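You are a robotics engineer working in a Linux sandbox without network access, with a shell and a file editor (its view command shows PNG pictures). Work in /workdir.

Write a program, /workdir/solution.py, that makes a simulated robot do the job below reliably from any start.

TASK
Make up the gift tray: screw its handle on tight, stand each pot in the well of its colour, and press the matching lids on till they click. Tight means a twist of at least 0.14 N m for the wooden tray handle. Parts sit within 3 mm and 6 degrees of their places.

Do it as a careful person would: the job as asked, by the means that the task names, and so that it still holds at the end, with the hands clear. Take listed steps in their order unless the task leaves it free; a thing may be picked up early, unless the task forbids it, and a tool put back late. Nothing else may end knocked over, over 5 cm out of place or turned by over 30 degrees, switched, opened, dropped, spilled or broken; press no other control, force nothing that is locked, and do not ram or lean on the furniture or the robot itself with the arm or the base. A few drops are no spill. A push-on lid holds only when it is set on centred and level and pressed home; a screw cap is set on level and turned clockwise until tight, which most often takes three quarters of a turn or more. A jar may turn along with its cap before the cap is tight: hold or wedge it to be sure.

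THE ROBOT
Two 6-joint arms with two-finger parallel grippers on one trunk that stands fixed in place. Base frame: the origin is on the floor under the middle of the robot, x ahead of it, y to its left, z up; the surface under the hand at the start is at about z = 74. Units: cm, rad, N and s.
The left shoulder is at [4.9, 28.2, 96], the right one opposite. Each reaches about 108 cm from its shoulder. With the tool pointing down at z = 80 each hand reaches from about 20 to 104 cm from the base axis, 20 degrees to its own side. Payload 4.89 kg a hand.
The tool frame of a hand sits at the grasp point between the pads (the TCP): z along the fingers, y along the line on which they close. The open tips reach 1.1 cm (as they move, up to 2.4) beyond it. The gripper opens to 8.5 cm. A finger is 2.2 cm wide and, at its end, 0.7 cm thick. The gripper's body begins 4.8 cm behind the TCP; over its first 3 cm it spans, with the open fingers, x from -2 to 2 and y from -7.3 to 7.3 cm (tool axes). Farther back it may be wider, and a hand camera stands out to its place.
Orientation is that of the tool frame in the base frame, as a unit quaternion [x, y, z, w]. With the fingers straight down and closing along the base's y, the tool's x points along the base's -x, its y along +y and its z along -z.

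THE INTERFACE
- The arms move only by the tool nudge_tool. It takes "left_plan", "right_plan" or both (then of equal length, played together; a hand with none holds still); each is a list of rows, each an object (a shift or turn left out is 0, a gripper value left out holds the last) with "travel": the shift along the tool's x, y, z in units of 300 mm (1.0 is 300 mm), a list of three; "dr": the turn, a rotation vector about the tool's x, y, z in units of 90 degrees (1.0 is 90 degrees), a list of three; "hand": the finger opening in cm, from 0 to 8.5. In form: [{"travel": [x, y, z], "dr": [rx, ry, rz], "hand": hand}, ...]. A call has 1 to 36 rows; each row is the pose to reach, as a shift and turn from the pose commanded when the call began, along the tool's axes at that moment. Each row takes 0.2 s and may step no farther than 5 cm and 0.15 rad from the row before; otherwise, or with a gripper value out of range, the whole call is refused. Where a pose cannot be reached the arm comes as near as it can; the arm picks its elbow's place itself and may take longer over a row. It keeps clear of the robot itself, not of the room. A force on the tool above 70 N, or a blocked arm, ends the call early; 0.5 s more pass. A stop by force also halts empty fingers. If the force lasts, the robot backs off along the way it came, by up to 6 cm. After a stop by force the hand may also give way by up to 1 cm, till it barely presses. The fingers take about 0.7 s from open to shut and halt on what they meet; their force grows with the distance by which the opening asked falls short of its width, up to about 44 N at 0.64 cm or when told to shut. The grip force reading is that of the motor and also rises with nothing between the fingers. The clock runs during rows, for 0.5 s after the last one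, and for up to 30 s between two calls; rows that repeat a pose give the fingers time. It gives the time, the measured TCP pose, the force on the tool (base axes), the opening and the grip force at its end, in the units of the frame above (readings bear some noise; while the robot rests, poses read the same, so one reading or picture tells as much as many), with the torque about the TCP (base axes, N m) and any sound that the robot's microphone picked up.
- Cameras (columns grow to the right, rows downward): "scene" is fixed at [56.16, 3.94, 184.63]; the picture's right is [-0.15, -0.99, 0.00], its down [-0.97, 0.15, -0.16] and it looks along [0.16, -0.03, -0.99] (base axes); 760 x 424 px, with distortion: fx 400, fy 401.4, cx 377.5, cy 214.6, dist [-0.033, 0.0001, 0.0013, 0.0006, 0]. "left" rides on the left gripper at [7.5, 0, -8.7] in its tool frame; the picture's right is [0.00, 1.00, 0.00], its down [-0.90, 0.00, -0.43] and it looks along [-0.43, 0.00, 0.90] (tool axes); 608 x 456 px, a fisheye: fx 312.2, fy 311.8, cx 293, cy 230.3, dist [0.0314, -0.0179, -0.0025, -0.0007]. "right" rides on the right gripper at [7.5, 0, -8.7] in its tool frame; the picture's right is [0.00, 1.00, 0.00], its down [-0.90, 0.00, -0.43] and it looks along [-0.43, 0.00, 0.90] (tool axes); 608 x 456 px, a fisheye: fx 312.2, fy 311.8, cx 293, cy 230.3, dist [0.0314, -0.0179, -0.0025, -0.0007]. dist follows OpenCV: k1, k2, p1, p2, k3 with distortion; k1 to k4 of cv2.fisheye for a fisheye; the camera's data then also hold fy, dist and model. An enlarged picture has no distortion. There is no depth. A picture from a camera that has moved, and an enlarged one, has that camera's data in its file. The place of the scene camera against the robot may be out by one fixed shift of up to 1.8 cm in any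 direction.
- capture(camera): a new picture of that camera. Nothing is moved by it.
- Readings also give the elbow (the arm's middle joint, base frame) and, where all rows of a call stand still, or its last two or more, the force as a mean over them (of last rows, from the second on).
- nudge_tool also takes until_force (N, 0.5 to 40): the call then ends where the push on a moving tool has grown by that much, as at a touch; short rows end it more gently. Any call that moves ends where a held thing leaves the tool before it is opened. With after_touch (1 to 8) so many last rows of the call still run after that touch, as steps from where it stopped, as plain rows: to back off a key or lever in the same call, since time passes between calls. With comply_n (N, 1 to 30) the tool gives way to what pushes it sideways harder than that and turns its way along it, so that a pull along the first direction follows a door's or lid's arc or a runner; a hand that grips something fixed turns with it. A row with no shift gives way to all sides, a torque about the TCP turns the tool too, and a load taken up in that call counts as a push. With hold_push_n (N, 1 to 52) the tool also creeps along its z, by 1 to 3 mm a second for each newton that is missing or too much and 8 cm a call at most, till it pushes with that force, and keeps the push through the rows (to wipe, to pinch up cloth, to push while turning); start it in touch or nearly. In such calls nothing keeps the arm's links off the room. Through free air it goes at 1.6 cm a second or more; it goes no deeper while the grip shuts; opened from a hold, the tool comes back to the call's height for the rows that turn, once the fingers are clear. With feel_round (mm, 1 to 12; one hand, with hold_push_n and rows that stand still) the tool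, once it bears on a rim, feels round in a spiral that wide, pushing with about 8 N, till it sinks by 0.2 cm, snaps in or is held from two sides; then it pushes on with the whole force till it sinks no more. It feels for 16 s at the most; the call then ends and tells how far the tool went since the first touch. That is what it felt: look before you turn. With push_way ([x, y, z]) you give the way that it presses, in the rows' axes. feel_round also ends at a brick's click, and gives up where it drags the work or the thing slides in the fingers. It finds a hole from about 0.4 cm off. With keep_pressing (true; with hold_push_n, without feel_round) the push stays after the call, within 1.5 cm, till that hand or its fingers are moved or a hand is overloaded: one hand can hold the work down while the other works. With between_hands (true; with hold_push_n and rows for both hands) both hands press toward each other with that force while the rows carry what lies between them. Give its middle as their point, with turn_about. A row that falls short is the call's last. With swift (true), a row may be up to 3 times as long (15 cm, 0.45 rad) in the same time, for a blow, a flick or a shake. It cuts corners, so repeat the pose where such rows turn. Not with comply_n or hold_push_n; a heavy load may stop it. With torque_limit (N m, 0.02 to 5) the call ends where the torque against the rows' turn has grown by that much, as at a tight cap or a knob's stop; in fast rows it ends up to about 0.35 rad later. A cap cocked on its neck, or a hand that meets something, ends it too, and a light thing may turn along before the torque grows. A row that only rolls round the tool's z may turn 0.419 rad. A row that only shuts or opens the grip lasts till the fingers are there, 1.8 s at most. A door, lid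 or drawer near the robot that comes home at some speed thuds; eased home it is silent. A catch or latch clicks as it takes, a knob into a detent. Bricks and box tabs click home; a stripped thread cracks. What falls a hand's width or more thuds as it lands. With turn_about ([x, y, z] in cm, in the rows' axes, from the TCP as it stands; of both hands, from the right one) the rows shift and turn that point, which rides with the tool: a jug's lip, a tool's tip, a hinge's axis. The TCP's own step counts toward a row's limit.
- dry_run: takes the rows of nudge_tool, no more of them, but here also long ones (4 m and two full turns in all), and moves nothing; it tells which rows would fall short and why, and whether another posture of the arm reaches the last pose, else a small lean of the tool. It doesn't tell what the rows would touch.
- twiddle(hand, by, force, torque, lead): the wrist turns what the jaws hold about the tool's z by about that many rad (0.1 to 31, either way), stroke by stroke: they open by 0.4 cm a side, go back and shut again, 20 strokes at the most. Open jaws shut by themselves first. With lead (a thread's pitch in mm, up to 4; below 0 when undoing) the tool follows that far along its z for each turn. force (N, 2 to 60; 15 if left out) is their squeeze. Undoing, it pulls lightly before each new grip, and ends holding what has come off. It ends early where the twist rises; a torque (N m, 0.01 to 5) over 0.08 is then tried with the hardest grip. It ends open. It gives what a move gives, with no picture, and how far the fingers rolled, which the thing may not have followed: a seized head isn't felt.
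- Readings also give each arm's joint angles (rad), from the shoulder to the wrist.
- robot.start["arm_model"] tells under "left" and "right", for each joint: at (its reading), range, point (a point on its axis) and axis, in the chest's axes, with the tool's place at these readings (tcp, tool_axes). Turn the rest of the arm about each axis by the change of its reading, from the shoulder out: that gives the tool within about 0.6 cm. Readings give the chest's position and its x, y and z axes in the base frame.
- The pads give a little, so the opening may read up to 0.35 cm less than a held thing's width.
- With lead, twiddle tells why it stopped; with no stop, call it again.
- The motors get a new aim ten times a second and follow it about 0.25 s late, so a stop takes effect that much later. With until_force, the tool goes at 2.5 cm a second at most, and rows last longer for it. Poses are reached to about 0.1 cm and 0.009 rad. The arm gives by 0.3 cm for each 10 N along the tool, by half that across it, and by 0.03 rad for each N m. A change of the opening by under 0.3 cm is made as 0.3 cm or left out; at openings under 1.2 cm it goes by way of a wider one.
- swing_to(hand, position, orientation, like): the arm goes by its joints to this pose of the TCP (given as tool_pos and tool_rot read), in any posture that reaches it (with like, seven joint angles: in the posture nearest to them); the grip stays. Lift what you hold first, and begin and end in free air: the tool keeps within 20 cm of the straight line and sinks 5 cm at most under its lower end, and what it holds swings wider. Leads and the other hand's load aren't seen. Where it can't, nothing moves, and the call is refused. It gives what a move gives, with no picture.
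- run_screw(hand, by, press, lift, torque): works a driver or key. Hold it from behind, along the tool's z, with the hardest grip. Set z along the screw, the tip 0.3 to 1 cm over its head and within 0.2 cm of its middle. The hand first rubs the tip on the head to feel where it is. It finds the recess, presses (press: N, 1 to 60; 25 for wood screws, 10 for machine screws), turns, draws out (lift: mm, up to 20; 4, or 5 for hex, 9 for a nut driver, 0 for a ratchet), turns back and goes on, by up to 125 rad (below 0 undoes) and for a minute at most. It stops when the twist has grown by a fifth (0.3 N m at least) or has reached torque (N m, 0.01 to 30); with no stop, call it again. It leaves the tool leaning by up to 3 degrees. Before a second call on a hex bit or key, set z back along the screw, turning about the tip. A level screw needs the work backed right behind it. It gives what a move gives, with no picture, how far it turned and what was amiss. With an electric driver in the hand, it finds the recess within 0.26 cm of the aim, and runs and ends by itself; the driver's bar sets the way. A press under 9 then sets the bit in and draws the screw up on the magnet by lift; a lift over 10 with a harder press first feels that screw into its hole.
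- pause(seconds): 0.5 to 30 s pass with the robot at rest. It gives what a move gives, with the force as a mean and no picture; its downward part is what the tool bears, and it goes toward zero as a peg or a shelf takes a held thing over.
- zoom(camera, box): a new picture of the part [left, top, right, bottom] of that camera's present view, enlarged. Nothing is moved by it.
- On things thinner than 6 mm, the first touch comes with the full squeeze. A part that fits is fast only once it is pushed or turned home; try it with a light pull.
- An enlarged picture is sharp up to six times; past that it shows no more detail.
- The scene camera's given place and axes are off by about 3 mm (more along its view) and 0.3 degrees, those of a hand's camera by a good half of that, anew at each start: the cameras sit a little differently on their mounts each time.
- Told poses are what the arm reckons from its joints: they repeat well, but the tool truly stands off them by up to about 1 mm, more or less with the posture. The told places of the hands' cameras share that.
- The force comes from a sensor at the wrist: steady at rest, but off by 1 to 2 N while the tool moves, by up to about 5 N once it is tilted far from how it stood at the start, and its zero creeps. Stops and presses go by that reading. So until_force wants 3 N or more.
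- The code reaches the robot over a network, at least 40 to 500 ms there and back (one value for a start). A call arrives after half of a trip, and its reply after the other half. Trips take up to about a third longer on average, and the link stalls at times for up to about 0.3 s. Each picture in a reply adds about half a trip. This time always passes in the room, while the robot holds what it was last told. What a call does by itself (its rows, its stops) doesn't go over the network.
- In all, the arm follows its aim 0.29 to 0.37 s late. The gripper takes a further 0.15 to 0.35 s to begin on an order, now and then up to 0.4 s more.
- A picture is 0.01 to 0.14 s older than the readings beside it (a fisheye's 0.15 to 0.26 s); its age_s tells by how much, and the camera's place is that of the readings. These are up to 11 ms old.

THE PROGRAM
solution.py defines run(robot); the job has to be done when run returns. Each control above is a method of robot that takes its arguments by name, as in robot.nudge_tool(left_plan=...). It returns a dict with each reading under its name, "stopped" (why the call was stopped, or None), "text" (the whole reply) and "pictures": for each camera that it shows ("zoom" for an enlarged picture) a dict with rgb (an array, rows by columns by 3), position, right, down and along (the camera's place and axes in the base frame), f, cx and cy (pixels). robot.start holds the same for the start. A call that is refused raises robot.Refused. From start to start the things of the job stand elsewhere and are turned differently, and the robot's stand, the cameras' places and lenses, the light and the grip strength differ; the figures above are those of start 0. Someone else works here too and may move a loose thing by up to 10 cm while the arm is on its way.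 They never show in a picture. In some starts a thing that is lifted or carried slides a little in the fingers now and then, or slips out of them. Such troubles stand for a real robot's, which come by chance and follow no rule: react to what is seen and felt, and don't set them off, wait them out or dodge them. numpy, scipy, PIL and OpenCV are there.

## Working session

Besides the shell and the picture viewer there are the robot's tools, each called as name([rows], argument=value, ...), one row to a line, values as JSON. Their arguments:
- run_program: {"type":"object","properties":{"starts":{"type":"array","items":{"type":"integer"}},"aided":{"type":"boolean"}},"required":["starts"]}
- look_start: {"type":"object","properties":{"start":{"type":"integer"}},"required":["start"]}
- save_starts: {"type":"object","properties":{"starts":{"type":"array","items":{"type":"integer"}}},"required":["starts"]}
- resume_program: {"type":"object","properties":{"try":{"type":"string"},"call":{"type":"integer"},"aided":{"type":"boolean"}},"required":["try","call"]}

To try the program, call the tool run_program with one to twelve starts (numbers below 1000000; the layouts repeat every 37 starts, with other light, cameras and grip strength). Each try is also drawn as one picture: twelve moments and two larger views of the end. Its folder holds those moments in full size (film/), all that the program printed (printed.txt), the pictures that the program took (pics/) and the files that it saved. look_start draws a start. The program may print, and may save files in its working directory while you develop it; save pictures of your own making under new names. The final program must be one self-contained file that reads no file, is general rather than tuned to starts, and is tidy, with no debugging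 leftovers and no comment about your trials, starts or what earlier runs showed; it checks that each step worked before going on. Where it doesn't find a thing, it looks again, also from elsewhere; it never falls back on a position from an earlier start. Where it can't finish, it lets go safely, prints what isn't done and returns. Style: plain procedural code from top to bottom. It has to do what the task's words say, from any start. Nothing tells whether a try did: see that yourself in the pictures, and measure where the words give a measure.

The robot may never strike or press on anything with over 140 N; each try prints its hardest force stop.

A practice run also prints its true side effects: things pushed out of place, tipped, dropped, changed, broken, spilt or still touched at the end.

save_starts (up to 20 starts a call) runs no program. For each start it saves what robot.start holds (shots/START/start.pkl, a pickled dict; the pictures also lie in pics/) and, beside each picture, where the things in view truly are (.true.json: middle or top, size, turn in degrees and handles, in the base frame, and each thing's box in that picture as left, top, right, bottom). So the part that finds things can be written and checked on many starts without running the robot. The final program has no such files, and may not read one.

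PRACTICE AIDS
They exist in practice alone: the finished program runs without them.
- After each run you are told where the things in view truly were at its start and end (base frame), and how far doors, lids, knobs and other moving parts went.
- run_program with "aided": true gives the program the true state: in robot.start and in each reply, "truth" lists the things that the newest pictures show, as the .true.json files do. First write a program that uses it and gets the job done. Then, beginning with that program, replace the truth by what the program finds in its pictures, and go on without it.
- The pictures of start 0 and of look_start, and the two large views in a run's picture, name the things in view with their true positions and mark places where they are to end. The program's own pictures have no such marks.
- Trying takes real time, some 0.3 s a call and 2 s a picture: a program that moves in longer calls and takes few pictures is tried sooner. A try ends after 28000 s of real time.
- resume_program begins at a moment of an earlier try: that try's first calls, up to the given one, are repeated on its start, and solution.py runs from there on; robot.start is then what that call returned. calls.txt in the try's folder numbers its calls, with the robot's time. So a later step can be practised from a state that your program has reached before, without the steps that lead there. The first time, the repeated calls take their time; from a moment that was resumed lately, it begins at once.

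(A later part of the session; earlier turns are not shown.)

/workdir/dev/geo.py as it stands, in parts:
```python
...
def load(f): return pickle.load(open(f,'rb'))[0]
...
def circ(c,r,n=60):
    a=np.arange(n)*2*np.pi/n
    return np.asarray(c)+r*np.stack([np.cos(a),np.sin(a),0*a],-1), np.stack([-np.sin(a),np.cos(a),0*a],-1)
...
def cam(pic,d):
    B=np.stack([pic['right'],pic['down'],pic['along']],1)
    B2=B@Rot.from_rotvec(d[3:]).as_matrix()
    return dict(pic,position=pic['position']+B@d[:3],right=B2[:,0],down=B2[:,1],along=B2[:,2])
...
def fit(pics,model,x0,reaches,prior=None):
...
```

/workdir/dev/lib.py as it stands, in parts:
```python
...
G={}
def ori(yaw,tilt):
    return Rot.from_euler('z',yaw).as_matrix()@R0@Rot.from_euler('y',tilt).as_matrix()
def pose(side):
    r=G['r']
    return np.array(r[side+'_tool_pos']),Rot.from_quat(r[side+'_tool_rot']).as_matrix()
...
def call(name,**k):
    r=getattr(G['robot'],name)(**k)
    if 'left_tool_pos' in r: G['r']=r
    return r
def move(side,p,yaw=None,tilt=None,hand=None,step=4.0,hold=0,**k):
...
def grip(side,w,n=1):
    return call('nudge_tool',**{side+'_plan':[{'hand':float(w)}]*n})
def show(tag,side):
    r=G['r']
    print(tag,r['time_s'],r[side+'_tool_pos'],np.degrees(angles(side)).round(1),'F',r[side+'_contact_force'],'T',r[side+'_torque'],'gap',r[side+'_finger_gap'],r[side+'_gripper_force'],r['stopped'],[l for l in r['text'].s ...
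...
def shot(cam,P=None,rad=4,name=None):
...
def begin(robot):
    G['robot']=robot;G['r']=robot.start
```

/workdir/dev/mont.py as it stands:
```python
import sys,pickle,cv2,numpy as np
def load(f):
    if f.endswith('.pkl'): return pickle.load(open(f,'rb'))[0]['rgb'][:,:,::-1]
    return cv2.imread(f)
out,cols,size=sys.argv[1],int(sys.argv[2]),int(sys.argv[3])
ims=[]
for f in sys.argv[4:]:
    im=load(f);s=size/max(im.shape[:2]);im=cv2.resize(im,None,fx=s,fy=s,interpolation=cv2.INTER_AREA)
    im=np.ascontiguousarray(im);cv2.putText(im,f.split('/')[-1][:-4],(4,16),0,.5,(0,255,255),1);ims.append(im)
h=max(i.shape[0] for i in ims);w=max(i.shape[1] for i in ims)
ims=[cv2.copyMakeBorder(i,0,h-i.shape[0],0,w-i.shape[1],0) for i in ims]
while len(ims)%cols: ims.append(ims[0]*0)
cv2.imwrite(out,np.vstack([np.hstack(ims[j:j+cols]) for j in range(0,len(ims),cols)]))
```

View /workdir/tmp/a.png

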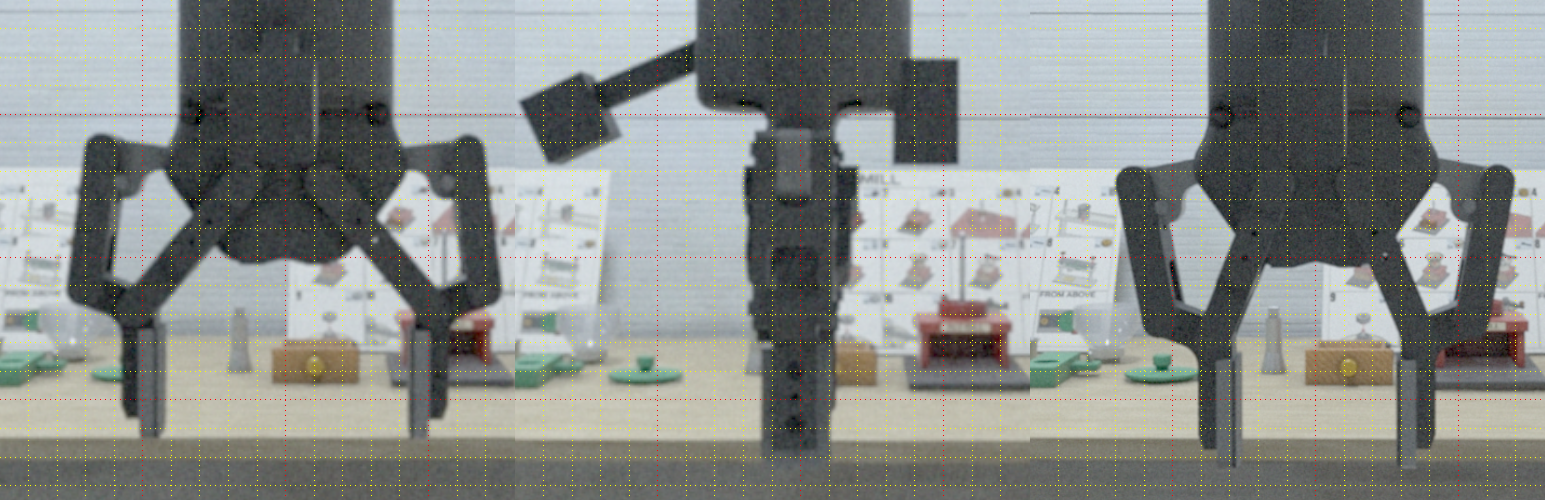

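View /workdir/tmp/b.png

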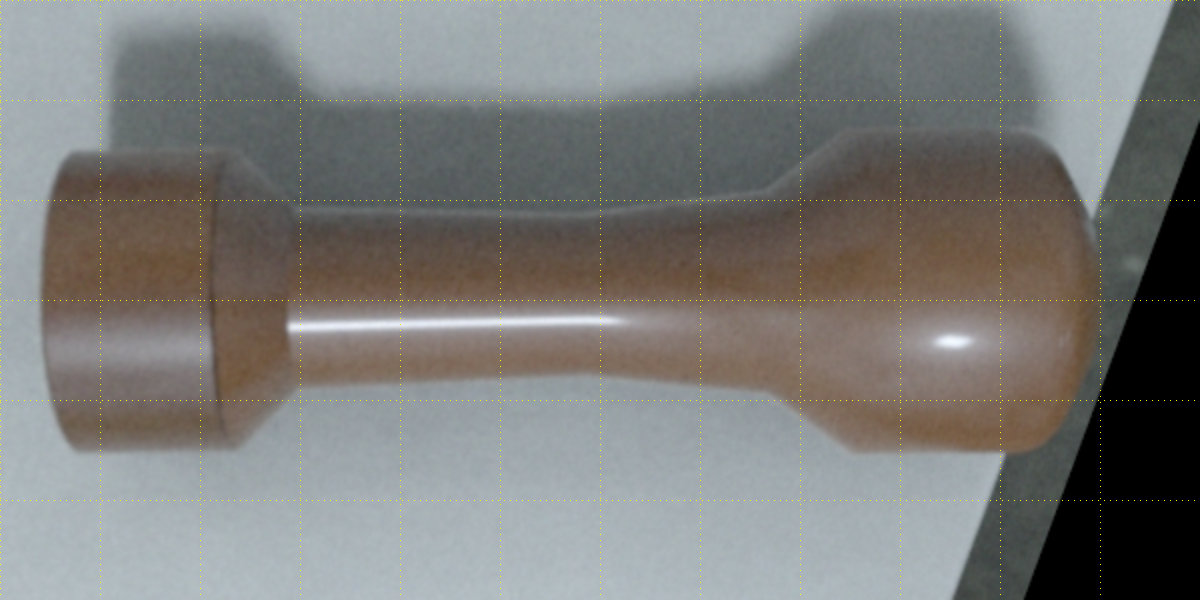

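```bash
cd /workdir; cat > dev/vis.py <<'EOF'
import itertools
import cv2
import numpy as np
from scipy.spatial.transform import Rotation
X, Y, Z = np.eye(3)
HANDLE = np.array([(0, 1.5), (1.6, 1.5), (2.25, .88), (5.1, .8), (6.95, 1.0), (7.75, 1.6), (9.45, 1.6), (9.8, 1.4), (10.1, .7)])
LID = np.array([(0, 2.72), (1.05, 2.72), (1.2, 2.6)])

def turn(axis, angle):
    return Rotation.from_rotvec(np.multiply.outer(angle, axis)).as_matrix()

def project(pic, points):
    ray = np.asarray(points, float) - pic['position']
    x, y, z = ray @ pic['right'], ray @ pic['down'], ray @ pic['along']
    if pic.get('model') == 'fisheye':
        r = np.hypot(x, y) + 1e-9
        angle = np.arctan2(r, z)
        scale = angle * np.polyval([*pic['dist'][::-1], 1], angle ** 2) / r
        u, v = x * scale, y * scale
    else:
        z = np.maximum(z, 1e-3)
        u, v = x / z, y / z
        if 'dist' in pic:
            k1, k2, p1, p2, k3 = pic['dist']
            r2 = u * u + v * v
            scale = np.polyval([k3, k2, k1, 1], r2)
            u, v = (u * scale + 2 * p1 * u * v + p2 * (r2 + 2 * u * u),
                    v * scale + 2 * p2 * u * v + p1 * (r2 + 2 * v * v))
    return np.stack([pic['f'] * u + pic['cx'], pic.get('fy', pic['f']) * v + pic['cy']], -1)

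def sample(image, pixels):
    pixels = np.asarray(pixels, np.float32)
    return cv2.remap(image, pixels[..., 0], pixels[..., 1], cv2.INTER_LINEAR)

def circle(radius, centre=(0, 0, 0), count=48):
    a = np.arange(count) * 2 * np.pi / count
    return centre + radius * np.stack([np.cos(a), np.sin(a), 0 * a], -1)

def circles(specs):
    def contour(pic, origin, axes):
        points, normals = [], []
        for radius, centre, count in specs:
            ring = circle(radius, centre, count)
            pixels = project(pic, origin + ring @ axes.T)
            along = np.roll(pixels, -1, 0) - np.roll(pixels, 1, 0)
            points.append(ring)
            normals.append(along[:, ::-1] * [1, -1])
        return np.vstack(points), np.vstack(normals)
    return contour

def solid(profile):
    heights = np.union1d(profile[:, 0], np.arange(0, profile[-1, 0], .15))
    return np.array([circle(np.interp(h, *profile.T), (0, 0, h), 90) for h in heights])

def shadow(pic, rings):
    mask = np.zeros(pic['rgb'].shape[:2], np.uint8)
    pixels = np.round(np.clip(project(pic, rings), -5000, 5000) * 8).astype(np.int32)
    for low, high in zip(pixels, pixels[1:]):
        cv2.fillConvexPoly(mask, cv2.convexHull(np.vstack([low, high])), 1, shift=3)
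    return mask

def outline(profile):
    rings = solid(profile)
    def contour(pic, origin, axes):
        soft = cv2.GaussianBlur(shadow(pic, origin + rings @ axes.T).astype(np.float32), (0, 0), 2)
        pixels = project(pic, origin + rings @ axes.T)
        normals = np.stack([sample(cv2.Sobel(soft, -1, *d), pixels) for d in ((1, 0), (0, 1))], -1)
        depth = sample(soft, pixels)
        rim = np.argwhere((depth < .72) & (np.linalg.norm(normals, axis=-1) > .5))
        rim = rim[np.argsort(depth[tuple(rim.T)])]
        cell = pic['f'] * .2 / np.linalg.norm(origin - pic['position'])
        keep = tuple(rim[np.unique(pixels[tuple(rim.T)] // cell, axis=0, return_index=True)[1]].T)
        return rings[keep], normals[keep]
    return contour

def slopes(pic, blur):
    smooth = cv2.GaussianBlur(np.log(pic['rgb'].astype(np.float32) + 25), (0, 0), blur)
    return [cv2.Sobel(smooth, -1, *d, scale=blur * 2.5 / 8) for d in ((1, 0), (0, 1))]

def match(pic, contour, origin, axes, shifts, turns=(), steps=(.15, .05, .015), hidden=None, pivot=np.zeros(3)):
    origin = np.array(origin, float)
    spans = [span for _, span in [*shifts, *turns]]
    for step in steps:
        points, normals = contour(pic, origin, axes)
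        if hidden is not None and len(points):
            free = sample(hidden, project(pic, origin + points @ axes.T)[None])[0] == 0
            points, normals = points[free], normals[free]
        if len(points) < 12:
            return origin, axes, 0.
        normals = (normals / np.linalg.norm(normals, axis=1)[:, None]).astype(np.float32)
        lever = np.sqrt(np.mean(np.sum((points - pivot) ** 2, 1)))
        sizes = [step] * len(shifts) + [step / lever] * len(turns)
        grid = np.array(list(itertools.product(*[np.arange(-np.ceil(s / d), np.ceil(s / d) + 1) * d for s, d in zip(spans, sizes)])))
        turned = np.tile(axes, (len(grid), 1, 1))
        for (axis, _), angles in zip(turns, grid.T[len(shifts):]):
            turned = turn(axis, angles) @ turned
        origins = origin + axes @ pivot - turned @ pivot + grid[:, :len(shifts)] @ np.array([d for d, _ in shifts])
        gx, gy = slopes(pic, max(1.2, .6 * step * pic['f'] / np.linalg.norm(origin - pic['position'])))
        scores = []
        for part in np.array_split(np.arange(len(grid)), len(grid) // 4000 + 1):
            pixels = project(pic, origins[part, None] + points @ turned[part].transpose(0, 2, 1))
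            a, b = sample(gx, pixels), sample(gy, pixels)
            across = np.linalg.norm(a * normals[:, :1] + b * normals[:, 1:], axis=-1)
            along = np.linalg.norm(b * normals[:, :1] - a * normals[:, 1:], axis=-1)
            scores.append(np.mean((across - along) / (across + along + .15), 1))
        scores = np.concatenate(scores)
        origin, axes = origins[scores.argmax()], turned[scores.argmax()]
        spans = [1.3 * d for d in sizes]
    return origin, axes, float(scores.max())
EOF
cat > dev/t1.py <<'EOF'
import sys,time,pickle; sys.path.insert(0,'dev')
from vis import *
from geo import cam
d=np.load('tmp/d.npy')[6:]
def ld(f,cal=False):
    p,r=pickle.load(open(f,'rb'))
    return (cam(p,d) if cal else p),r
def draw(pic,con,o,A):
    im=(255*(pic['rgb'][:,:,::-1]/255.)**.7).astype(np.uint8).copy()
    P,_=con(pic,o,A)
    for u in project(pic,o+P@A.T): cv2.circle(im,tuple(np.round(u*8).astype(int)),10,(0,255,255),-1,cv2.LINE_AA,3)
    return cv2.resize(cv2.copyMakeBorder(im,0,max(0,608-im.shape[0]),0,max(0,608-im.shape[1]),0),(500,500),interpolation=cv2.INTER_AREA)
if __name__=='__main__':
  ims=[]
  disc=circles([(1.1,(0,0,0),40)]);rim=circles([(2.2,(0,0,0),48),(2.375,(0,0,0),48)]);pot=circles([(1.1,(0,0,0),40),(2.2,(0,0,0),40),(2.375,(0,0,0),40)])
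  for f,c in (('003_start0/pot0',[66.7,13.1,78.2]),('004_start0/p0',[64,26.9,78.2]),('004_start0/p3',[79.1,6.4,78.95]),('004_start0/p2',[79.1,6.4,81.8])):
    p,r=ld('runs/'+f+'.pkl',True)
    for con in (disc,rim,pot):
        t=time.time();o,A,s=match(p,con,c,np.eye(3),[(X,1),(Y,1),(Z,.3)]);print(f,o.round(3),round(s,2),round(time.time()-t,2))
    t=time.time();o,A,s=match(p,pot,c,np.eye(3),[(X,1),(Y,.5),(Z,.6)],[(Y,.2)]);print(f,o.round(3),A[:,2].round(3),round(s,2),round(time.time()-t,2))
    ims.append(draw(p,pot,o,A))
  lid=outline(LID)
  for f,c in (('003_start0/lid0',[74.8,-18.3,74]),('004_start0/l0',[64.3,-12.7,74]),('004_start0/l3',[79.1,6.4,78])):
    p,r=ld('runs/'+f+'.pkl')
    t=time.time();o,A,s=match(p,lid,c,np.eye(3),[(X,1),(Y,1),(Z,.5)]);print(f,o.round(3),round(s,2),round(time.time()-t,2))
    ims.append(draw(p,lid,o,A))
  h=outline(HANDLE)
  for f in ('h0','h2'):
    p,r=ld('runs/003_start0/'+f+'.pkl')
    A=turn(Z,np.radians(200))@turn(Y,np.pi/2-.012)
    t=time.time();o,A,s=match(p,h,[67.4,-22.8,75.5],A,[(X,1),(Y,1)],[(Z,.15)],pivot=5*Z);print(f,o.round(3),A[:,2].round(3),round(s,2),round(time.time()-t,2))
    ims.append(draw(p,h,o,A))
  cv2.imwrite('tmp/a.png',np.vstack([np.hstack(ims[j:j+3]) for j in (0,3,6)]))
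EOF
python3 dev/t1.py
```

```text
003_start0/pot0 [66.565 13.035 78.215] 0.69 0.07
003_start0/pot0 [66.565 13.03  78.17 ] 0.58 0.07
003_start0/pot0 [66.565 13.03  78.18 ] 0.62 0.07
003_start0/pot0 [66.565 13.03  78.185] [-0.013  0.     1.   ] 0.62 0.46
004_start0/p0 [63.935 26.7   78.315] 0.72 0.03
004_start0/p0 [63.905 26.7   78.325] 0.56 0.05
004_start0/p0 [63.9   26.7   78.335] 0.62 0.06
004_start0/p0 [63.93  26.7   78.305] [-0.008  0.     1.   ] 0.62 0.4
004_start0/p3 [79.135  6.32  78.925] 0.59 0.04
004_start0/p3 [79.035  6.22  79.195] 0.62 0.05
004_start0/p3 [79.035  6.22  79.195] 0.62 0.06
004_start0/p3 [79.05   6.235 79.16 ] [-0.01  0.    1.  ] 0.62 0.41
004_start0/p2 [79.12   6.32  81.895] 0.77 0.05
004_start0/p2 [79.07   6.255 81.96 ] 0.46 0.06
004_start0/p2 [79.085  6.27  81.945] 0.56 0.07
004_start0/p2 [79.085  6.27  81.945] [0. 0. 1.] 0.56 0.41
003_start0/lid0 [ 74.6   -18.3    74.285] 0.62 0.07
004_start0/l0 [ 64.05  -13.035  74.335] 0.54 0.07
004_start0/l3 [78.955  6.22  78.375] 0.58 0.07
h0 [ 67.434 -22.703  75.5  ] [-0.933 -0.358  0.012] 0.49 0.14
h2 [ 67.312 -22.82   75.5  ] [-0.936 -0.352  0.012] 0.48 0.09
```

View /workdir/tmp/a.png

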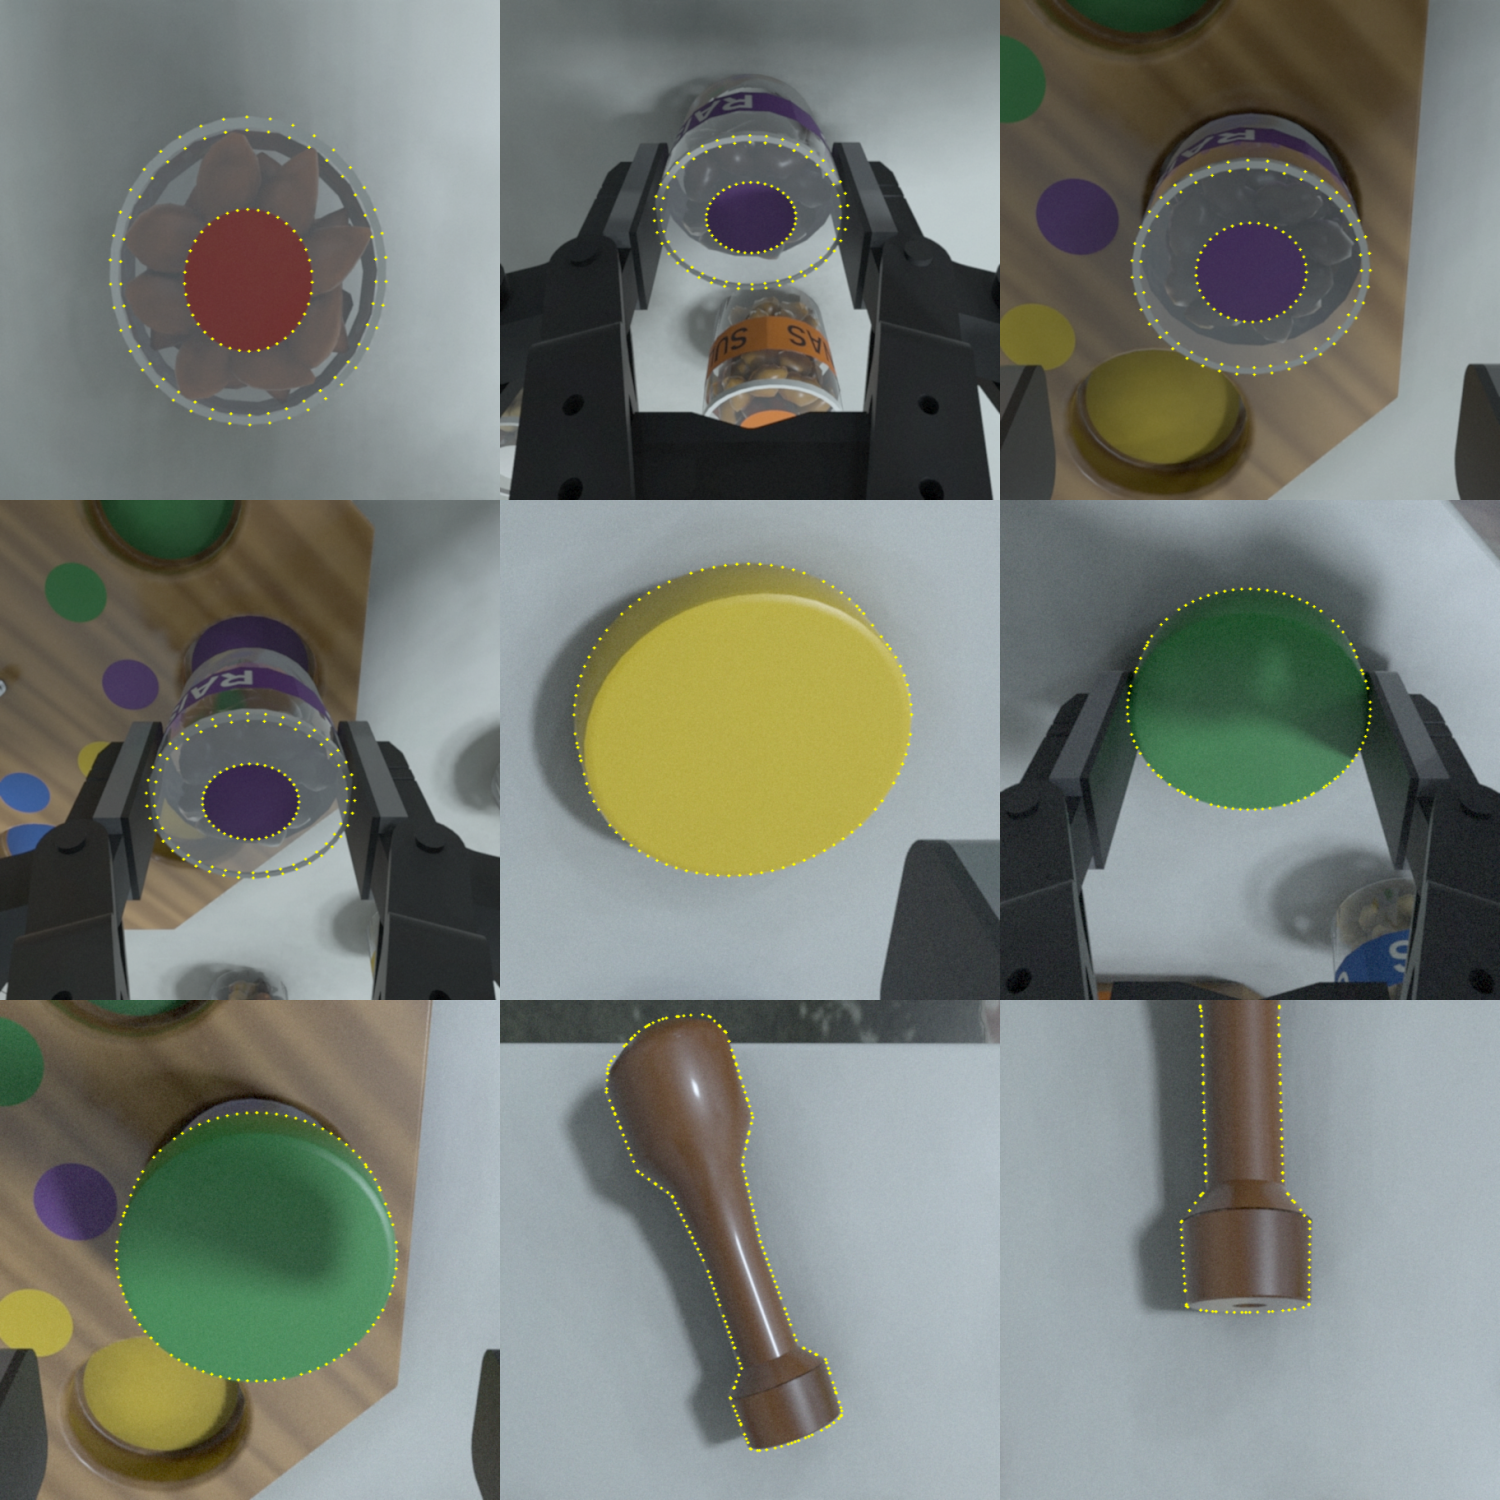

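```bash
cd /workdir; cat > dev/cal.py <<'EOF'
from scipy.optimize import least_squares
def ring_points(radius): return circle(radius,count=8)
DOTS=circles([(.95,c,20) for c in ring_points(4.54)])
DOT=circles([(.95,(0,0,0),40)])
def corrected(pic,d):
    B=np.stack([pic['right'],pic['down'],pic['along']],1)
    B2=B@Rotation.from_rotvec(d[3:]).as_matrix()
    return dict(pic,position=pic['position']+B@d[:3],right=B2[:,0],down=B2[:,1],along=B2[:,2])
def calibrate(pics,centre,yaw):
    obs=[]
    for pic in pics:
        o,A,s=match(pic,DOTS,centre,turn(Z,yaw),[(X,2.5),(Y,2.5)],[(Z,.1)],steps=(.3,.1))
        f=[match(pic,DOT,o+A@c,A,[(X,.4),(Y,.4)],steps=(.08,.02,.005)) for c in ring_points(4.54)]
        obs.append((pic,np.array([project(pic,a[0]) for a in f]),np.array([a[2]>.35 for a in f])))
    def res(x):
        P=x[6:9]+ring_points(4.54)@turn(Z,x[9]).T
        return np.concatenate([((project(corrected(p,x[:6]),P)-u)[ok]/p['f']*np.linalg.norm(p['position']-x[6:9])/.02).ravel() for p,u,ok in obs]+[x[:6]/[.2,.2,.2,.005,.005,.005]])
    s=least_squares(res,[0]*6+[*centre,yaw],loss='soft_l1',x_scale=[1,1,1,.05,.05,.05,1,1,1,.2])
    print('cal',s.x.round(4),np.std(s.fun).round(2),[ok.sum() for _,_,ok in obs])
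    return s.x
EOF
cat > dev/exp3.py <<'EOF'
def run(robot):
    begin(robot)
    rd=np.radians
    move('left',[45,45,102],0,0)
    T=np.array([85.1,0.3,76]);pics=[]
    for i,(p,y,t) in enumerate([([82,-2,90],20,-15),([84,-2,88],110,0),([79,-4,90],150,20),([80,-3,92],60,0),([81,0,88],-70,0),([79,-3,89],-115,20)]):
        move('right',p,rd(y),rd(t))
        if i!=3: pics.append(shot('right',T,7.5,name=f'tray{i}'))
    x=calibrate(pics,T,-.02);d=x[:6];np.save('cal.npy',x)
    for i,(p,y,t) in enumerate([([72,-15,82],-80,0),([73,-18,83],-160,25),([74,-18,82],20,0),([76,-10,81],90,0)]):
        move('right',[p[0],p[1],88],rd(y),rd(t));move('right',p)
        shot('right',[74.8,-18.3,74.6],4,name=f'lid{i}')
    for i,(p,y,t) in enumerate([([67,-3.4,84],90,0),([67,-3.4,84],0,0),([65,-3.4,84],-130,25)]):
        move('right',[p[0],p[1],88],rd(y),rd(t));move('right',p)
        shot('right',[67,-3.4,78.2],3.5,name=f'pot{i}')
    h=outline(HANDLE)
    move('right',[60,-25.5,86],rd(-159),rd(35),hand=5.5);show('hover','right')
    pic=corrected(shot('right',[62.5,-24.5,75.5],7,name='h0'),d)
    A=turn(Z,np.radians(200))@turn(Y,np.pi/2-.012)
    o,A,s=match(pic,h,[67.4,-22.8,75.5],A,[(X,1.5),(Y,1.5)],[(Z,.2)],pivot=5*Z);print(o,A[:,2],s)
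    yaw=np.arctan2(A[1,2],A[0,2]);t=rd(35);R=ori(yaw,t)
    k=o+8.6*A[:,2]
    low=2.35*np.cos(t)+1.1*np.sin(t)
    p=k+R[:,2]*((k[2]-(74.25+low))/np.cos(t))
    move('right',p+[0,0,4],yaw,t);move('right',p,until_force=5,step=1);show('down','right')
    grip('right',2.4,4);show('grip','right')
    pic=corrected(shot('right',o+5*A[:,2],7,name='h1'),d)
    o,A,s=match(pic,h,o,A,[(X,.5),(Y,.5),(Z,.3)],[(Z,.05)],pivot=5*Z);print(o,A[:,2],s)
    p0,Rm=pose('right');oh,Ah=Rm.T@(o-p0),Rm.T@A;print('inhand',oh,Ah[:,2])
    move('right',p+[0,0,18]);show('up','right')
    move('right',[72,-12,98],rd(-60),rd(0))
    move('right',[80,-3,92],rd(25),rd(-55));show('over','right')
    stud=x[6:9]
    for hh in (3,1.7):
        tilt=-np.arccos(-Ah[2,2]);R=ori(rd(25),tilt)
        move('right',stud+[0,0,hh]-R@oh,rd(25),tilt);move('right',stud+[0,0,hh]-R@oh,rd(25),tilt)
        p0,Rm=pose('right')
        pic=corrected(shot('right',stud+[0,0,hh+3],8,name=f'h2_{hh}'),d)
        o,A,s=match(pic,h,p0+Rm@oh,Rm@Ah,[(Rm[:,0],.6),(Rm[:,1],.2),(Rm[:,2],.6)],[(Rm[:,1],.1)],pivot=5*Z);print(o-stud,A[:,2],s)
        oh,Ah=Rm.T@(o-p0),Rm.T@A;print('inhand',oh,Ah[:,2])
    tilt=-np.arccos(-Ah[2,2]);R=ori(rd(25),tilt)
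    for z in np.arange(1.5,-.3,-.15):
        move('right',stud+[0,0,z]-R@oh,rd(25),tilt,hold=2);p0,Rm=pose('right');show('in %s'%(p0+Rm@oh-stud).round(2),'right')
        if G['r']['right_contact_force'][2]>5:break
    shot('right',stud+[0,0,3],8,name='h3')
    grip('right',6,4);show('open','right')
    shot('right',stud+[0,0,3],8,name='h4')
    p0,Rm=pose('right');move('right',p0-6*Rm[:,2]);move('right',p0-6*Rm[:,2]+[0,0,5])
    shot('right',stud+[0,0,5],8,name='h5')
EOF
cat dev/lib.py dev/vis.py dev/cal.py dev/exp3.py > solution.py
```

```text
(no output)
```

run_program(starts=[0])

```text
start 0: the program ran to its end; ended at 100 s after 66 calls; force stops 0; side effects: none; picture: runs/005_start0/film.png
truly, at the start (base frame, cm): wooden gift tray middle [85.1, 0.3, 75.7], turned 89.0 degrees; red band pot middle [66.7, 13.1, 76.1], turned 167.0 degrees; blue band pot middle [67.0, -3.4, 76.1], turned -91.0 degrees; yellow band pot middle [84.3, 22.2, 76.1], turned -45.0 degrees; purple band pot middle [64.0, 26.9, 76.1], turned -30.0 degrees; green band pot middle [93.6, 34.2, 76.1], turned -36.0 degrees; orange band pot middle [72.8, 27.5, 76.1], turned -176.0 degrees; white band pot middle [74.6, 18.9, 76.1], turned -15.0 degrees; black band pot middle [93.6, 20.0, 76.1], turned 19.0 degrees; red pot lid middle [74.6, -31.8, 74.6], turned 25.0 degrees; blue pot lid middle [84.3, -18.3, 74.6], turned 137.0 degrees; yellow pot lid middle [74.8, -18.3, 74.6], turned -45.0 degrees; purple pot lid middle [97.0, -39.0, 74.6], turned 146.0 degrees; green pot lid middle [64.3, -12.7, 74.6], turned 134.0 degrees; orange pot lid middle [94.7, -29.8, 74.6], turned 137.0 degrees; white pot lid middle [83.5, -27.3, 74.6], turned 24.0 degrees
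truly, at the end (base frame, cm): wooden gift tray middle [85.0, 0.4, 75.7], turned 89.0 degrees; red band pot middle [66.7, 13.1, 76.1], turned 167.0 degrees; blue band pot middle [67.0, -3.4, 76.1], turned -91.0 degrees; yellow band pot middle [84.3, 22.2, 76.1], turned -45.0 degrees; purple band pot middle [64.0, 26.9, 76.1], turned -30.0 degrees; green band pot middle [93.6, 34.2, 76.1], turned -36.0 degrees; orange band pot middle [72.8, 27.5, 76.1], turned -176.0 degrees; white band pot middle [74.6, 18.9, 76.1], turned -15.0 degrees; black band pot middle [93.6, 20.0, 76.1], turned 19.0 degrees; red pot lid middle [74.6, -31.8, 74.6], turned 25.0 degrees; blue pot lid middle [84.3, -18.3, 74.6], turned 137.0 degrees; yellow pot lid middle [74.8, -18.3, 74.6], turned -45.0 degrees; purple pot lid middle [97.0, -39.0, 74.6], turned 146.0 degrees; green pot lid middle [64.3, -12.7, 74.6], turned 134.0 degrees; orange pot lid middle [94.7, -29.8, 74.6], turned 137.0 degrees; white pot lid middle [83.5, -27.3, 74.6], turned 24.0 degrees
.5       ] [-0.93341533 -0.35859704  0.01199971] 0.4742586612701416
down 61.7 [58.7, -26.25, 76.84] [-159.1   35.1] F [1.0, -2.0, 2.4] T [0.11, 0.32, 0.16] gap 5.5 0.1 None []
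grip 63.9 [58.69, -26.25, 76.84] [-159.2   35. ] F [1.7, -1.6, 2.5] T [0.06, 0.4, 0.15] gap 3.2 42.8 None []
[ 67.69927273 -22.63402901  75.395     ] [-0.92847951 -0.37118972  0.01199971] 0.5463764071464539
inhand [ 7.11692423 -0.17804042  6.75632722] [-0.81164814  0.01716399 -0.58389442]
up 66.4 [58.8, -26.17, 94.82] [-159.2   34.9] F [1.1, -1.0, 1.2] T [0.02, 0.25, 0.08] gap 3.2 42.9 None []
over 73.9 [79.95, -2.99, 92.01] [ 24.8 -55.2] F [0.6, -2.1, 2.2] T [-0.01, 0.32, 0.21] gap 3.2 42.6 None []
[-0.04007072 -0.04361664  3.12951944] [0.037322   0.03312768 0.99875404] 0.5308053493499756
inhand [ 7.11695156 -0.21304042  6.65882834] [-0.8386536   0.01716399 -0.54439465]
[0.23016491 0.09765885 1.6046026 ] [-0.01247568  0.01362731  0.99982931] 0.520576000213623
inhand [ 7.13684353 -0.21304042  6.8969624 ] [-0.835632    0.01716399 -0.54902146]
in [-0.01  0.02  1.47] 81.0 [83.32, -0.37, 87.31] [ 24.7 -56.7] F [1.5, -2.2, 1.6] T [0.0, 0.35, 0.25] gap 3.2 42.9 None []
in [-0.01  0.05  1.36] 82.4 [83.34, -0.36, 87.2] [ 24.7 -56.7] F [2.0, -1.9, 1.9] T [-0.02, 0.43, 0.24] gap 3.2 43.2 None []
in [ 0.04 -0.05  1.25] 83.8 [83.33, -0.36, 87.08] [ 25.2 -56.7] F [2.0, -2.1, 1.9] T [-0.01, 0.42, 0.27] gap 3.2 43.2 None []
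in [-0.04  0.    1.03] 85.1 [83.3, -0.38, 86.87] [ 25.2 -56.7] F [2.2, -2.2, 1.6] T [0.07, 0.37, 0.33] gap 3.2 42.7 None []
in [ 0.07 -0.03  0.96] 86.5 [83.37, -0.39, 86.79] [ 24.6 -56.8] F [2.5, -2.4, 3.9] T [0.02, 0.28, 0.3] gap 3.2 42.2 None []
in [-0.01 -0.09  0.6 ] 88.0 [83.39, -0.44, 86.45] [ 25.2 -56.2] F [2.3, -2.6, 2.1] T [-0.22, 0.41, 0.15] gap 3.2 42.9 None []
in [0.02 0.02 0.67] 89.4 [83.3, -0.37, 86.5] [ 25.1 -57. ] F [2.4, -2.7, 2.6] T [-0.18, 0.42, 0.21] gap 3.2 42.7 None []
in [-0.02 -0.01  0.48] 90.8 [83.3, -0.39, 86.31] [ 25.  -56.8] F [3.1, -2.6, 2.8] T [-0.1, 0.4, 0.25] gap 3.2 42.4 None []
in [0.02 0.06 0.24] 92.2 [83.36, -0.29, 86.08] [ 25.  -56.6] F [2.4, -3.8, 2.9] T [-0.14, 0.32, 0.27] gap 3.2 42.8 None []
in [-0.03  0.03  0.15] 93.5 [83.32, -0.4, 85.99] [ 25.1 -56.7] F [1.3, -1.3, 1.3] T [0.13, 0.24, 0.27] gap 3.2 42.3 None []
in [-0.    0.03  0.17] 94.9 [83.3, -0.35, 86.0] [ 24.7 -56.9] F [1.3, -0.4, 5.1] T [0.12, 0.53, 0.31] gap 3.2 42.7 None []
open 97.1 [83.3, -0.37, 85.82] [ 24.7 -56.8] F [2.1, -2.0, 2.9] T [-0.05, 0.49, 0.28] gap 6.05 0.2 None []
```

```bash
cd /workdir; R=runs/005_start0; head -3 $R/printed.txt; python3 dev/mont.py tmp/a.png 4 400 $R/h[0-9]*.pkl $R/tray0.pkl
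cat > dev/t2.py <<'EOF'
import sys; sys.path.insert(0,'dev')
from geo import *
import vis
R='runs/005_start0/'
d=np.load(R+'cal.npy')[:6]
pics=[cam(load(R+f'pot{i}.pkl'),d) for i in range(3)]
x,e=fit(pics,lambda y:[(p,*circ(y[:3],y[3])) for p in pics],[67,-3.4,78.2,1.1],[25,14,8,5]);print('disc',x.round(3),e)
for r in (2.2,2.375):
    print(fit(pics,lambda y:[(p,*circ(y[:3],y[3])) for p in pics],[*x[:3],r],[6,5,4]))
pics=[cam(load(R+f'lid{i}.pkl'),d) for i in range(4)]
from scipy.optimize import minimize
for r in (2.68,2.70,2.72,2.74,2.76,2.78):
  for h,c in ((1.2,.1),(1.2,.2),(1.3,.15)):
    L=vis.outline(np.array([(0,r),(h-c,r),(h,r-c)]))
    out=[vis.match(p,L,[74.8,-18.3,74],np.eye(3),[(vis.X,.3),(vis.Y,.3),(vis.Z,.4)],steps=(.1,.03,.01)) for p in pics]
    print(r,h,c,np.mean([o[0] for o in out],0).round(2),np.std([o[0] for o in out],0).round(3),np.mean([o[2] for o in out]).round(3))
EOF
python3 dev/t2.py
```

```text
cal [-6.88000e-02  1.81000e-01  1.07200e-01  3.70000e-03  2.00000e-03
 -7.90000e-03  8.50904e+01  2.14200e-01  7.60840e+01 -9.90000e-03] 1.17 [np.int64(8), np.int64(8), np.int64(8), np.int64(8), np.int64(8)]
hover 57.8 [59.99, -25.5, 86.11] [-159.2   35. ] F [1.2, -1.0, 2.2] T [-0.01, 0.34, 0.08] gap 5.5 0.1 None []
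disc [67.039 -3.526 78.331  1.105] 0.37594716150065344
(array([67.03753795, -3.52385702, 78.32567428,  2.22154952]), np.float64(0.46278636348355706))
(array([67.03880294, -3.52662174, 78.32307811,  2.36958836]), np.float64(0.5110417629697446))
2.68 1.2 0.1 [ 74.81 -18.33  74.33] [0.083 0.099 0.045] 0.632
2.68 1.2 0.2 [ 74.79 -18.31  74.46] [0.102 0.131 0.054] 0.627
2.68 1.3 0.15 [ 74.81 -18.34  74.28] [0.082 0.082 0.053] 0.634
2.7 1.2 0.1 [ 74.82 -18.35  74.22] [0.064 0.07  0.052] 0.634
2.7 1.2 0.2 [ 74.8  -18.33  74.34] [0.079 0.101 0.063] 0.631
2.7 1.3 0.15 [ 74.83 -18.35  74.15] [0.057 0.051 0.043] 0.635
2.72 1.2 0.1 [ 74.83 -18.36  74.1 ] [0.042 0.044 0.046] 0.63
2.72 1.2 0.2 [ 74.82 -18.35  74.23] [0.057 0.07  0.07 ] 0.627
2.72 1.3 0.15 [ 74.84 -18.37  74.03] [0.038 0.025 0.037] 0.633
2.74 1.2 0.1 [ 74.85 -18.38  73.98] [0.034 0.023 0.057] 0.632
2.74 1.2 0.2 [ 74.83 -18.37  74.1 ] [0.038 0.039 0.075] 0.629
2.74 1.3 0.15 [ 74.86 -18.39  73.92] [0.037 0.024 0.052] 0.634
2.76 1.2 0.1 [ 74.87 -18.4   73.87] [0.043 0.036 0.058] 0.633
2.76 1.2 0.2 [ 74.86 -18.39  74.  ] [0.035 0.025 0.068] 0.628
2.76 1.3 0.15 [ 74.88 -18.41  73.81] [0.047 0.051 0.045] 0.633
2.78 1.2 0.1 [ 74.88 -18.42  73.76] [0.059 0.066 0.072] 0.632
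2.78 1.2 0.2 [ 74.87 -18.4   73.87] [0.049 0.044 0.085] 0.626
2.78 1.3 0.15 [ 74.9  -18.43  73.69] [0.068 0.083 0.057] 0.632
```

View /workdir/tmp/a.png

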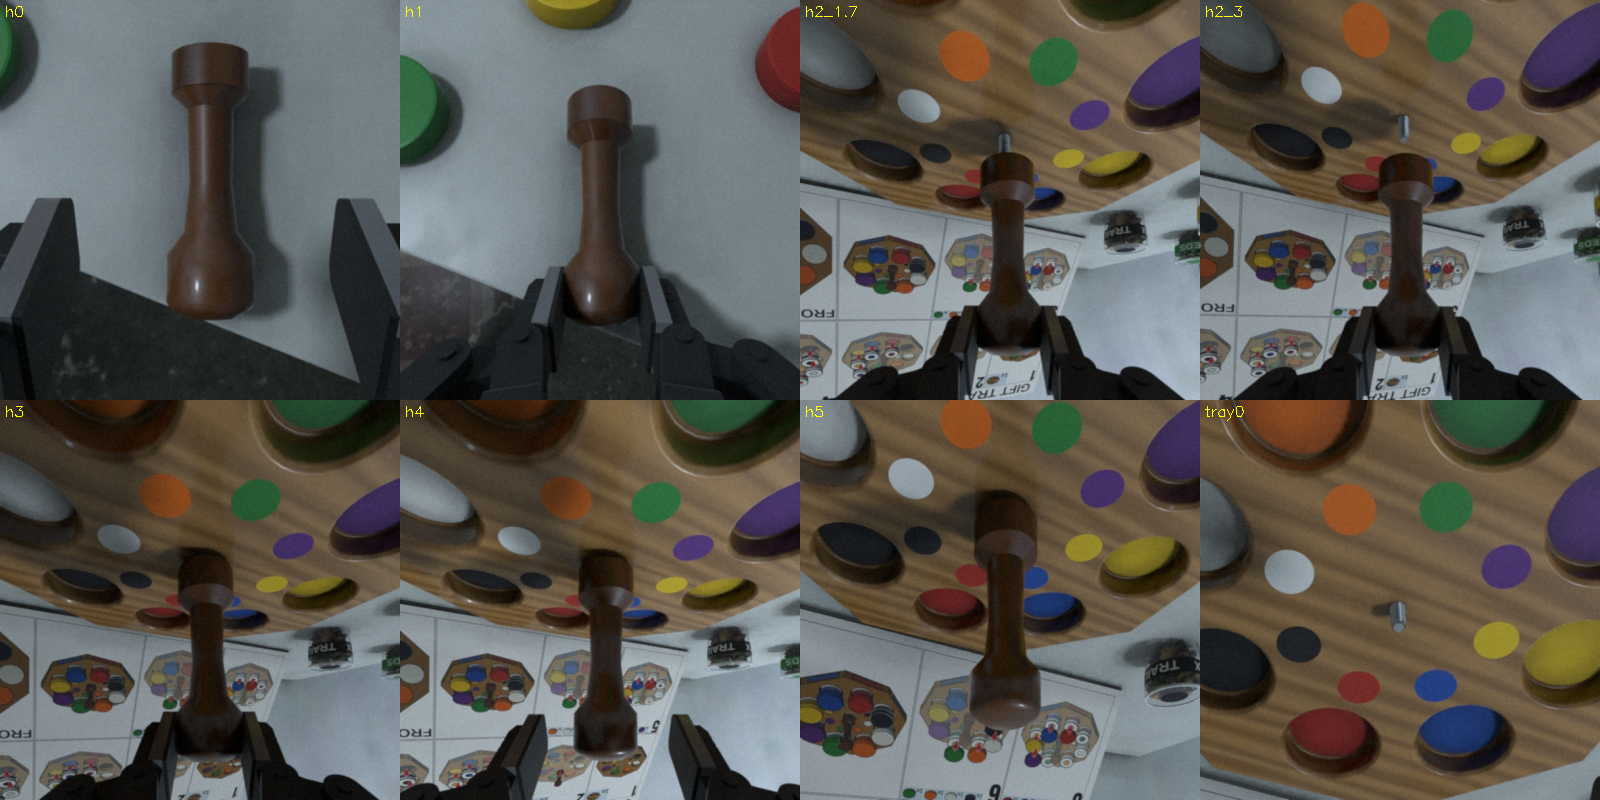

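```bash
cd /workdir; cat > dev/exp4.py <<'EOF'
def run(robot):
    begin(robot)
    rd=np.radians
    x=np.array([-6.88e-02,1.81e-01,1.072e-01,3.7e-03,2e-03,-7.9e-03,85.09,.214,76.084,-.01]);d=x[:6];T=x[6:9]
    G['r']=robot.pause(seconds=.5)
    p0,Rm=pose('right')
    move('right',[80,-3,95],rd(25),rd(-20))
    move('right',T+[0,0,15],rd(25),0,hand=5.5);show('over','right')
    def look(n):
        pic=corrected(call('zoom',camera='right',box=[150,30,440,320])['pictures']['zoom'],d)
        pickle.dump((pic,{}),open(n+'.pkl','wb'))
        t,A,s=match(pic,DOTS,T,turn(Z,x[9]),[(X,.6),(Y,.6)],[(Z,.3)])
        o,B,s2=match(pic,outline(HANDLE),t,np.eye(3),[(Z,.8)],[(X,.06),(Y,.06)])
        print(n,t.round(2),np.arctan2(A[1,0],A[0,0]).round(3),round(s,2),(o-t).round(2),B[:,2].round(3),round(s2,2))
        return t,o,B
    t,o,B=look('a')
    k=o+8.6*B[:,2]
    move('right',k+[0,0,4],rd(25),0);move('right',k+[0,0,.9],rd(25),0,step=1);show('down','right')
    for i in range(3):
        r=call('twiddle',hand='right',by=12,force=15,torque=.2,lead=1);show('tw','right')
        print({k:v for k,v in r.items() if k not in('text','pictures') and not k.startswith(('left','right','chest'))})
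        look('b%d'%i)
    move('right',k+[0,0,.9],rd(25),0,step=1)
    grip('right',0,4);show('grip','right')
    p0,Rm=pose('right')
    for i in range(8):
        move('right',p0,rd(25-1.5*i),0,hold=3);show('turn','right')
        if abs(G['r']['right_torque'][2])>.3:break
    grip('right',5,4)
    move('right',T+[0,0,15],rd(25),0,hand=5.5);look('c')
EOF
cat dev/lib.py dev/vis.py dev/cal.py dev/exp4.py > solution.py
```

```text
(no output)
```

resume_program(try="runs/005_start0", call=66)

```text
start 0: the program ran to its end; ended at 254 s after 25 calls; force stops 0; side effects: none; picture: runs/006_start0/film.png
truly, at the start (base frame, cm): wooden gift tray middle [85.1, 0.3, 75.7], turned 89.0 degrees; red band pot middle [66.7, 13.1, 76.1], turned 167.0 degrees; blue band pot middle [67.0, -3.4, 76.1], turned -91.0 degrees; yellow band pot middle [84.3, 22.2, 76.1], turned -45.0 degrees; purple band pot middle [64.0, 26.9, 76.1], turned -30.0 degrees; green band pot middle [93.6, 34.2, 76.1], turned -36.0 degrees; orange band pot middle [72.8, 27.5, 76.1], turned -176.0 degrees; white band pot middle [74.6, 18.9, 76.1], turned -15.0 degrees; black band pot middle [93.6, 20.0, 76.1], turned 19.0 degrees; red pot lid middle [74.6, -31.8, 74.6], turned 25.0 degrees; blue pot lid middle [84.3, -18.3, 74.6], turned 137.0 degrees; yellow pot lid middle [74.8, -18.3, 74.6], turned -45.0 degrees; purple pot lid middle [97.0, -39.0, 74.6], turned 146.0 degrees; green pot lid middle [64.3, -12.7, 74.6], turned 134.0 degrees; orange pot lid middle [94.7, -29.8, 74.6], turned 137.0 degrees; white pot lid middle [83.5, -27.3, 74.6], turned 24.0 degrees
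truly, at the end (base frame, cm): wooden gift tray middle [85.1, 0.4, 75.7], turned 78.0 degrees; red band pot middle [66.7, 13.1, 76.1], turned 167.0 degrees; blue band pot middle [67.0, -3.4, 76.1], turned -91.0 degrees; yellow band pot middle [84.3, 22.2, 76.1], turned -45.0 degrees; purple band pot middle [64.0, 26.9, 76.1], turned -30.0 degrees; green band pot middle [93.6, 34.2, 76.1], turned -36.0 degrees; orange band pot middle [72.8, 27.5, 76.1], turned -176.0 degrees; white band pot middle [74.6, 18.9, 76.1], turned -15.0 degrees; black band pot middle [93.6, 20.0, 76.1], turned 19.0 degrees; red pot lid middle [74.6, -31.8, 74.6], turned 25.0 degrees; blue pot lid middle [84.3, -18.3, 74.6], turned 137.0 degrees; yellow pot lid middle [74.8, -18.3, 74.6], turned -45.0 degrees; purple pot lid middle [97.0, -39.0, 74.6], turned 146.0 degrees; green pot lid middle [64.3, -12.7, 74.6], turned 134.0 degrees; orange pot lid middle [94.7, -29.8, 74.6], turned 137.0 degrees; white pot lid middle [83.5, -27.3, 74.6], turned 24.0 degrees
over 104.2 [85.03, 0.26, 91.01] [25.  -0.1] F [-0.5, 0.2, 0.3] T [-0.05, -0.07, 0.03] gap 5.5 0.1 None []
a [84.91  0.2  76.08] -0.01 0.48 [ 0.    0.   -0.07] [0.023 0.012 1.   ] 0.49
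down 107.2 [85.03, 0.29, 85.42] [25. -0.] F [-0.7, 0.2, 0.5] T [-0.05, -0.08, 0.03] gap 5.5 0.0 None []
tw 152.7 [85.07, 0.34, 85.38] [-122.5   -0.3] F [-0.1, -0.5, -0.5] T [0.06, -0.01, 0.01] gap 4.51 0.2 None ['fingers rolled: 12.008', 'strokes: 5']
{'stopped': None, 'time_s': 152.7, 'fingers rolled': 12.008, 'strokes': 5}
b0 [85.11  0.36 76.08] -0.021 0.55 [0.   0.   0.16] [ 0.002 -0.003  1.   ] 0.49
tw 208.5 [85.11, 0.46, 85.29] [-89.6  -0.6] F [-0.4, 0.1, 0.6] T [-0.01, -0.06, 0.0] gap 4.51 0.1 None ['fingers rolled: 12.008', 'strokes: 5']
{'stopped': None, 'time_s': 208.5, 'fingers rolled': 12.008, 'strokes': 5}
b1 [85.02  0.41 76.08] -0.01 0.56 [0.   0.   0.05] [0.006 0.002 1.   ] 0.55
tw 233.8 [85.05, 0.47, 85.34] [27.3 -0.5] F [-0.6, 0.5, -0.2] T [-0.1, -0.08, 0.01] gap 4.51 0.1 the twist at the wrist rose to the torque asked for ['fingers rolled: 0.716', 'strokes: 3', 'stopped: the twist at the wrist rose to the torque asked for']
{'stopped': 'the twist at the wrist rose to the torque asked for', 'time_s': 233.8, 'fingers rolled': 0.716, 'strokes': 3}
b2 [84.99  0.38 76.08] -0.107 0.54 [ 0.    0.   -0.05] [0.005 0.005 1.   ] 0.57
grip 237.2 [85.1, 0.31, 85.58] [25.3 -0. ] F [0.3, -0.2, 1.2] T [-0.06, 0.03, 0.02] gap 3.2 44.0 None []
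turn 238.8 [85.1, 0.31, 85.58] [25.2 -0. ] F [-0.1, 0.1, 0.5] T [-0.04, -0.02, 0.2] gap 3.2 43.2 None []
turn 240.4 [85.07, 0.32, 85.56] [23.4  0.3] F [-0.6, 0.4, 0.4] T [0.16, 0.06, 0.23] gap 3.2 43.5 None []
turn 241.9 [85.06, 0.32, 85.56] [22.3 -0. ] F [-0.3, -0.4, 0.4] T [0.15, 0.02, 0.24] gap 3.2 43.8 None []
turn 243.6 [85.16, 0.32, 85.56] [20.4 -0.3] F [-0.9, -0.5, -0.3] T [0.24, 0.02, 0.24] gap 3.2 43.7 None []
turn 245.2 [85.15, 0.28, 85.56] [18.6  0. ] F [-1.6, -0.8, -0.4] T [0.2, -0.11, 0.2] gap 3.2 43.4 None []
turn 246.8 [85.02, 0.28, 85.57] [17.7 -0.1] F [0.7, -0.6, -0.8] T [0.03, -0.03, 0.21] gap 3.2 43.3 None []
turn 248.4 [85.12, 0.34, 85.55] [15.9 -0. ] F [0.0, -1.3, -0.3] T [0.03, 0.07, 0.21] gap 3.2 44.0 None []
turn 249.9 [85.11, 0.27, 85.56] [14.6 -0. ] F [-1.2, -0.4, -3.3] T [-0.01, -0.1, 0.1] gap 3.2 44.0 None []
c [85.02  0.2  76.08] -0.212 0.51 [ 0.    0.   -0.24] [0.008 0.005 1.   ] 0.53
```

```bash
cd /workdir; cat > dev/exp5.py <<'EOF'
def run(robot):
    begin(robot)
    rd=np.radians
    G['r']=robot.pause(seconds=.5)
    W=np.array([79.1,6.35])
    shot('right',[*W,78],5,name='l0')
    move('right',[*W,83],hand=0,hold=3);move('right',[*W,82.2])
    move('right',[*W,80.5],until_force=4,step=.2);show('touch','right')
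    for f in (8,12,16,20,25,30,36,44,50):
        r=call('nudge_tool',right_plan=[{}]*5,hold_push_n=f,keep_pressing=True);show('p%d'%f,'right')
        if 'sound' in r or 'click' in r['text']: print({k:v for k,v in r.items() if k not in('text','pictures') and not k.startswith(('left','right','chest'))})
    move('right',[*W,86],hand=8.5);move('right',[*W,86]);shot('right',[*W,78],5,name='l1')
EOF
cat dev/lib.py dev/vis.py dev/cal.py dev/exp5.py > solution.py
```

```text
(no output)
```

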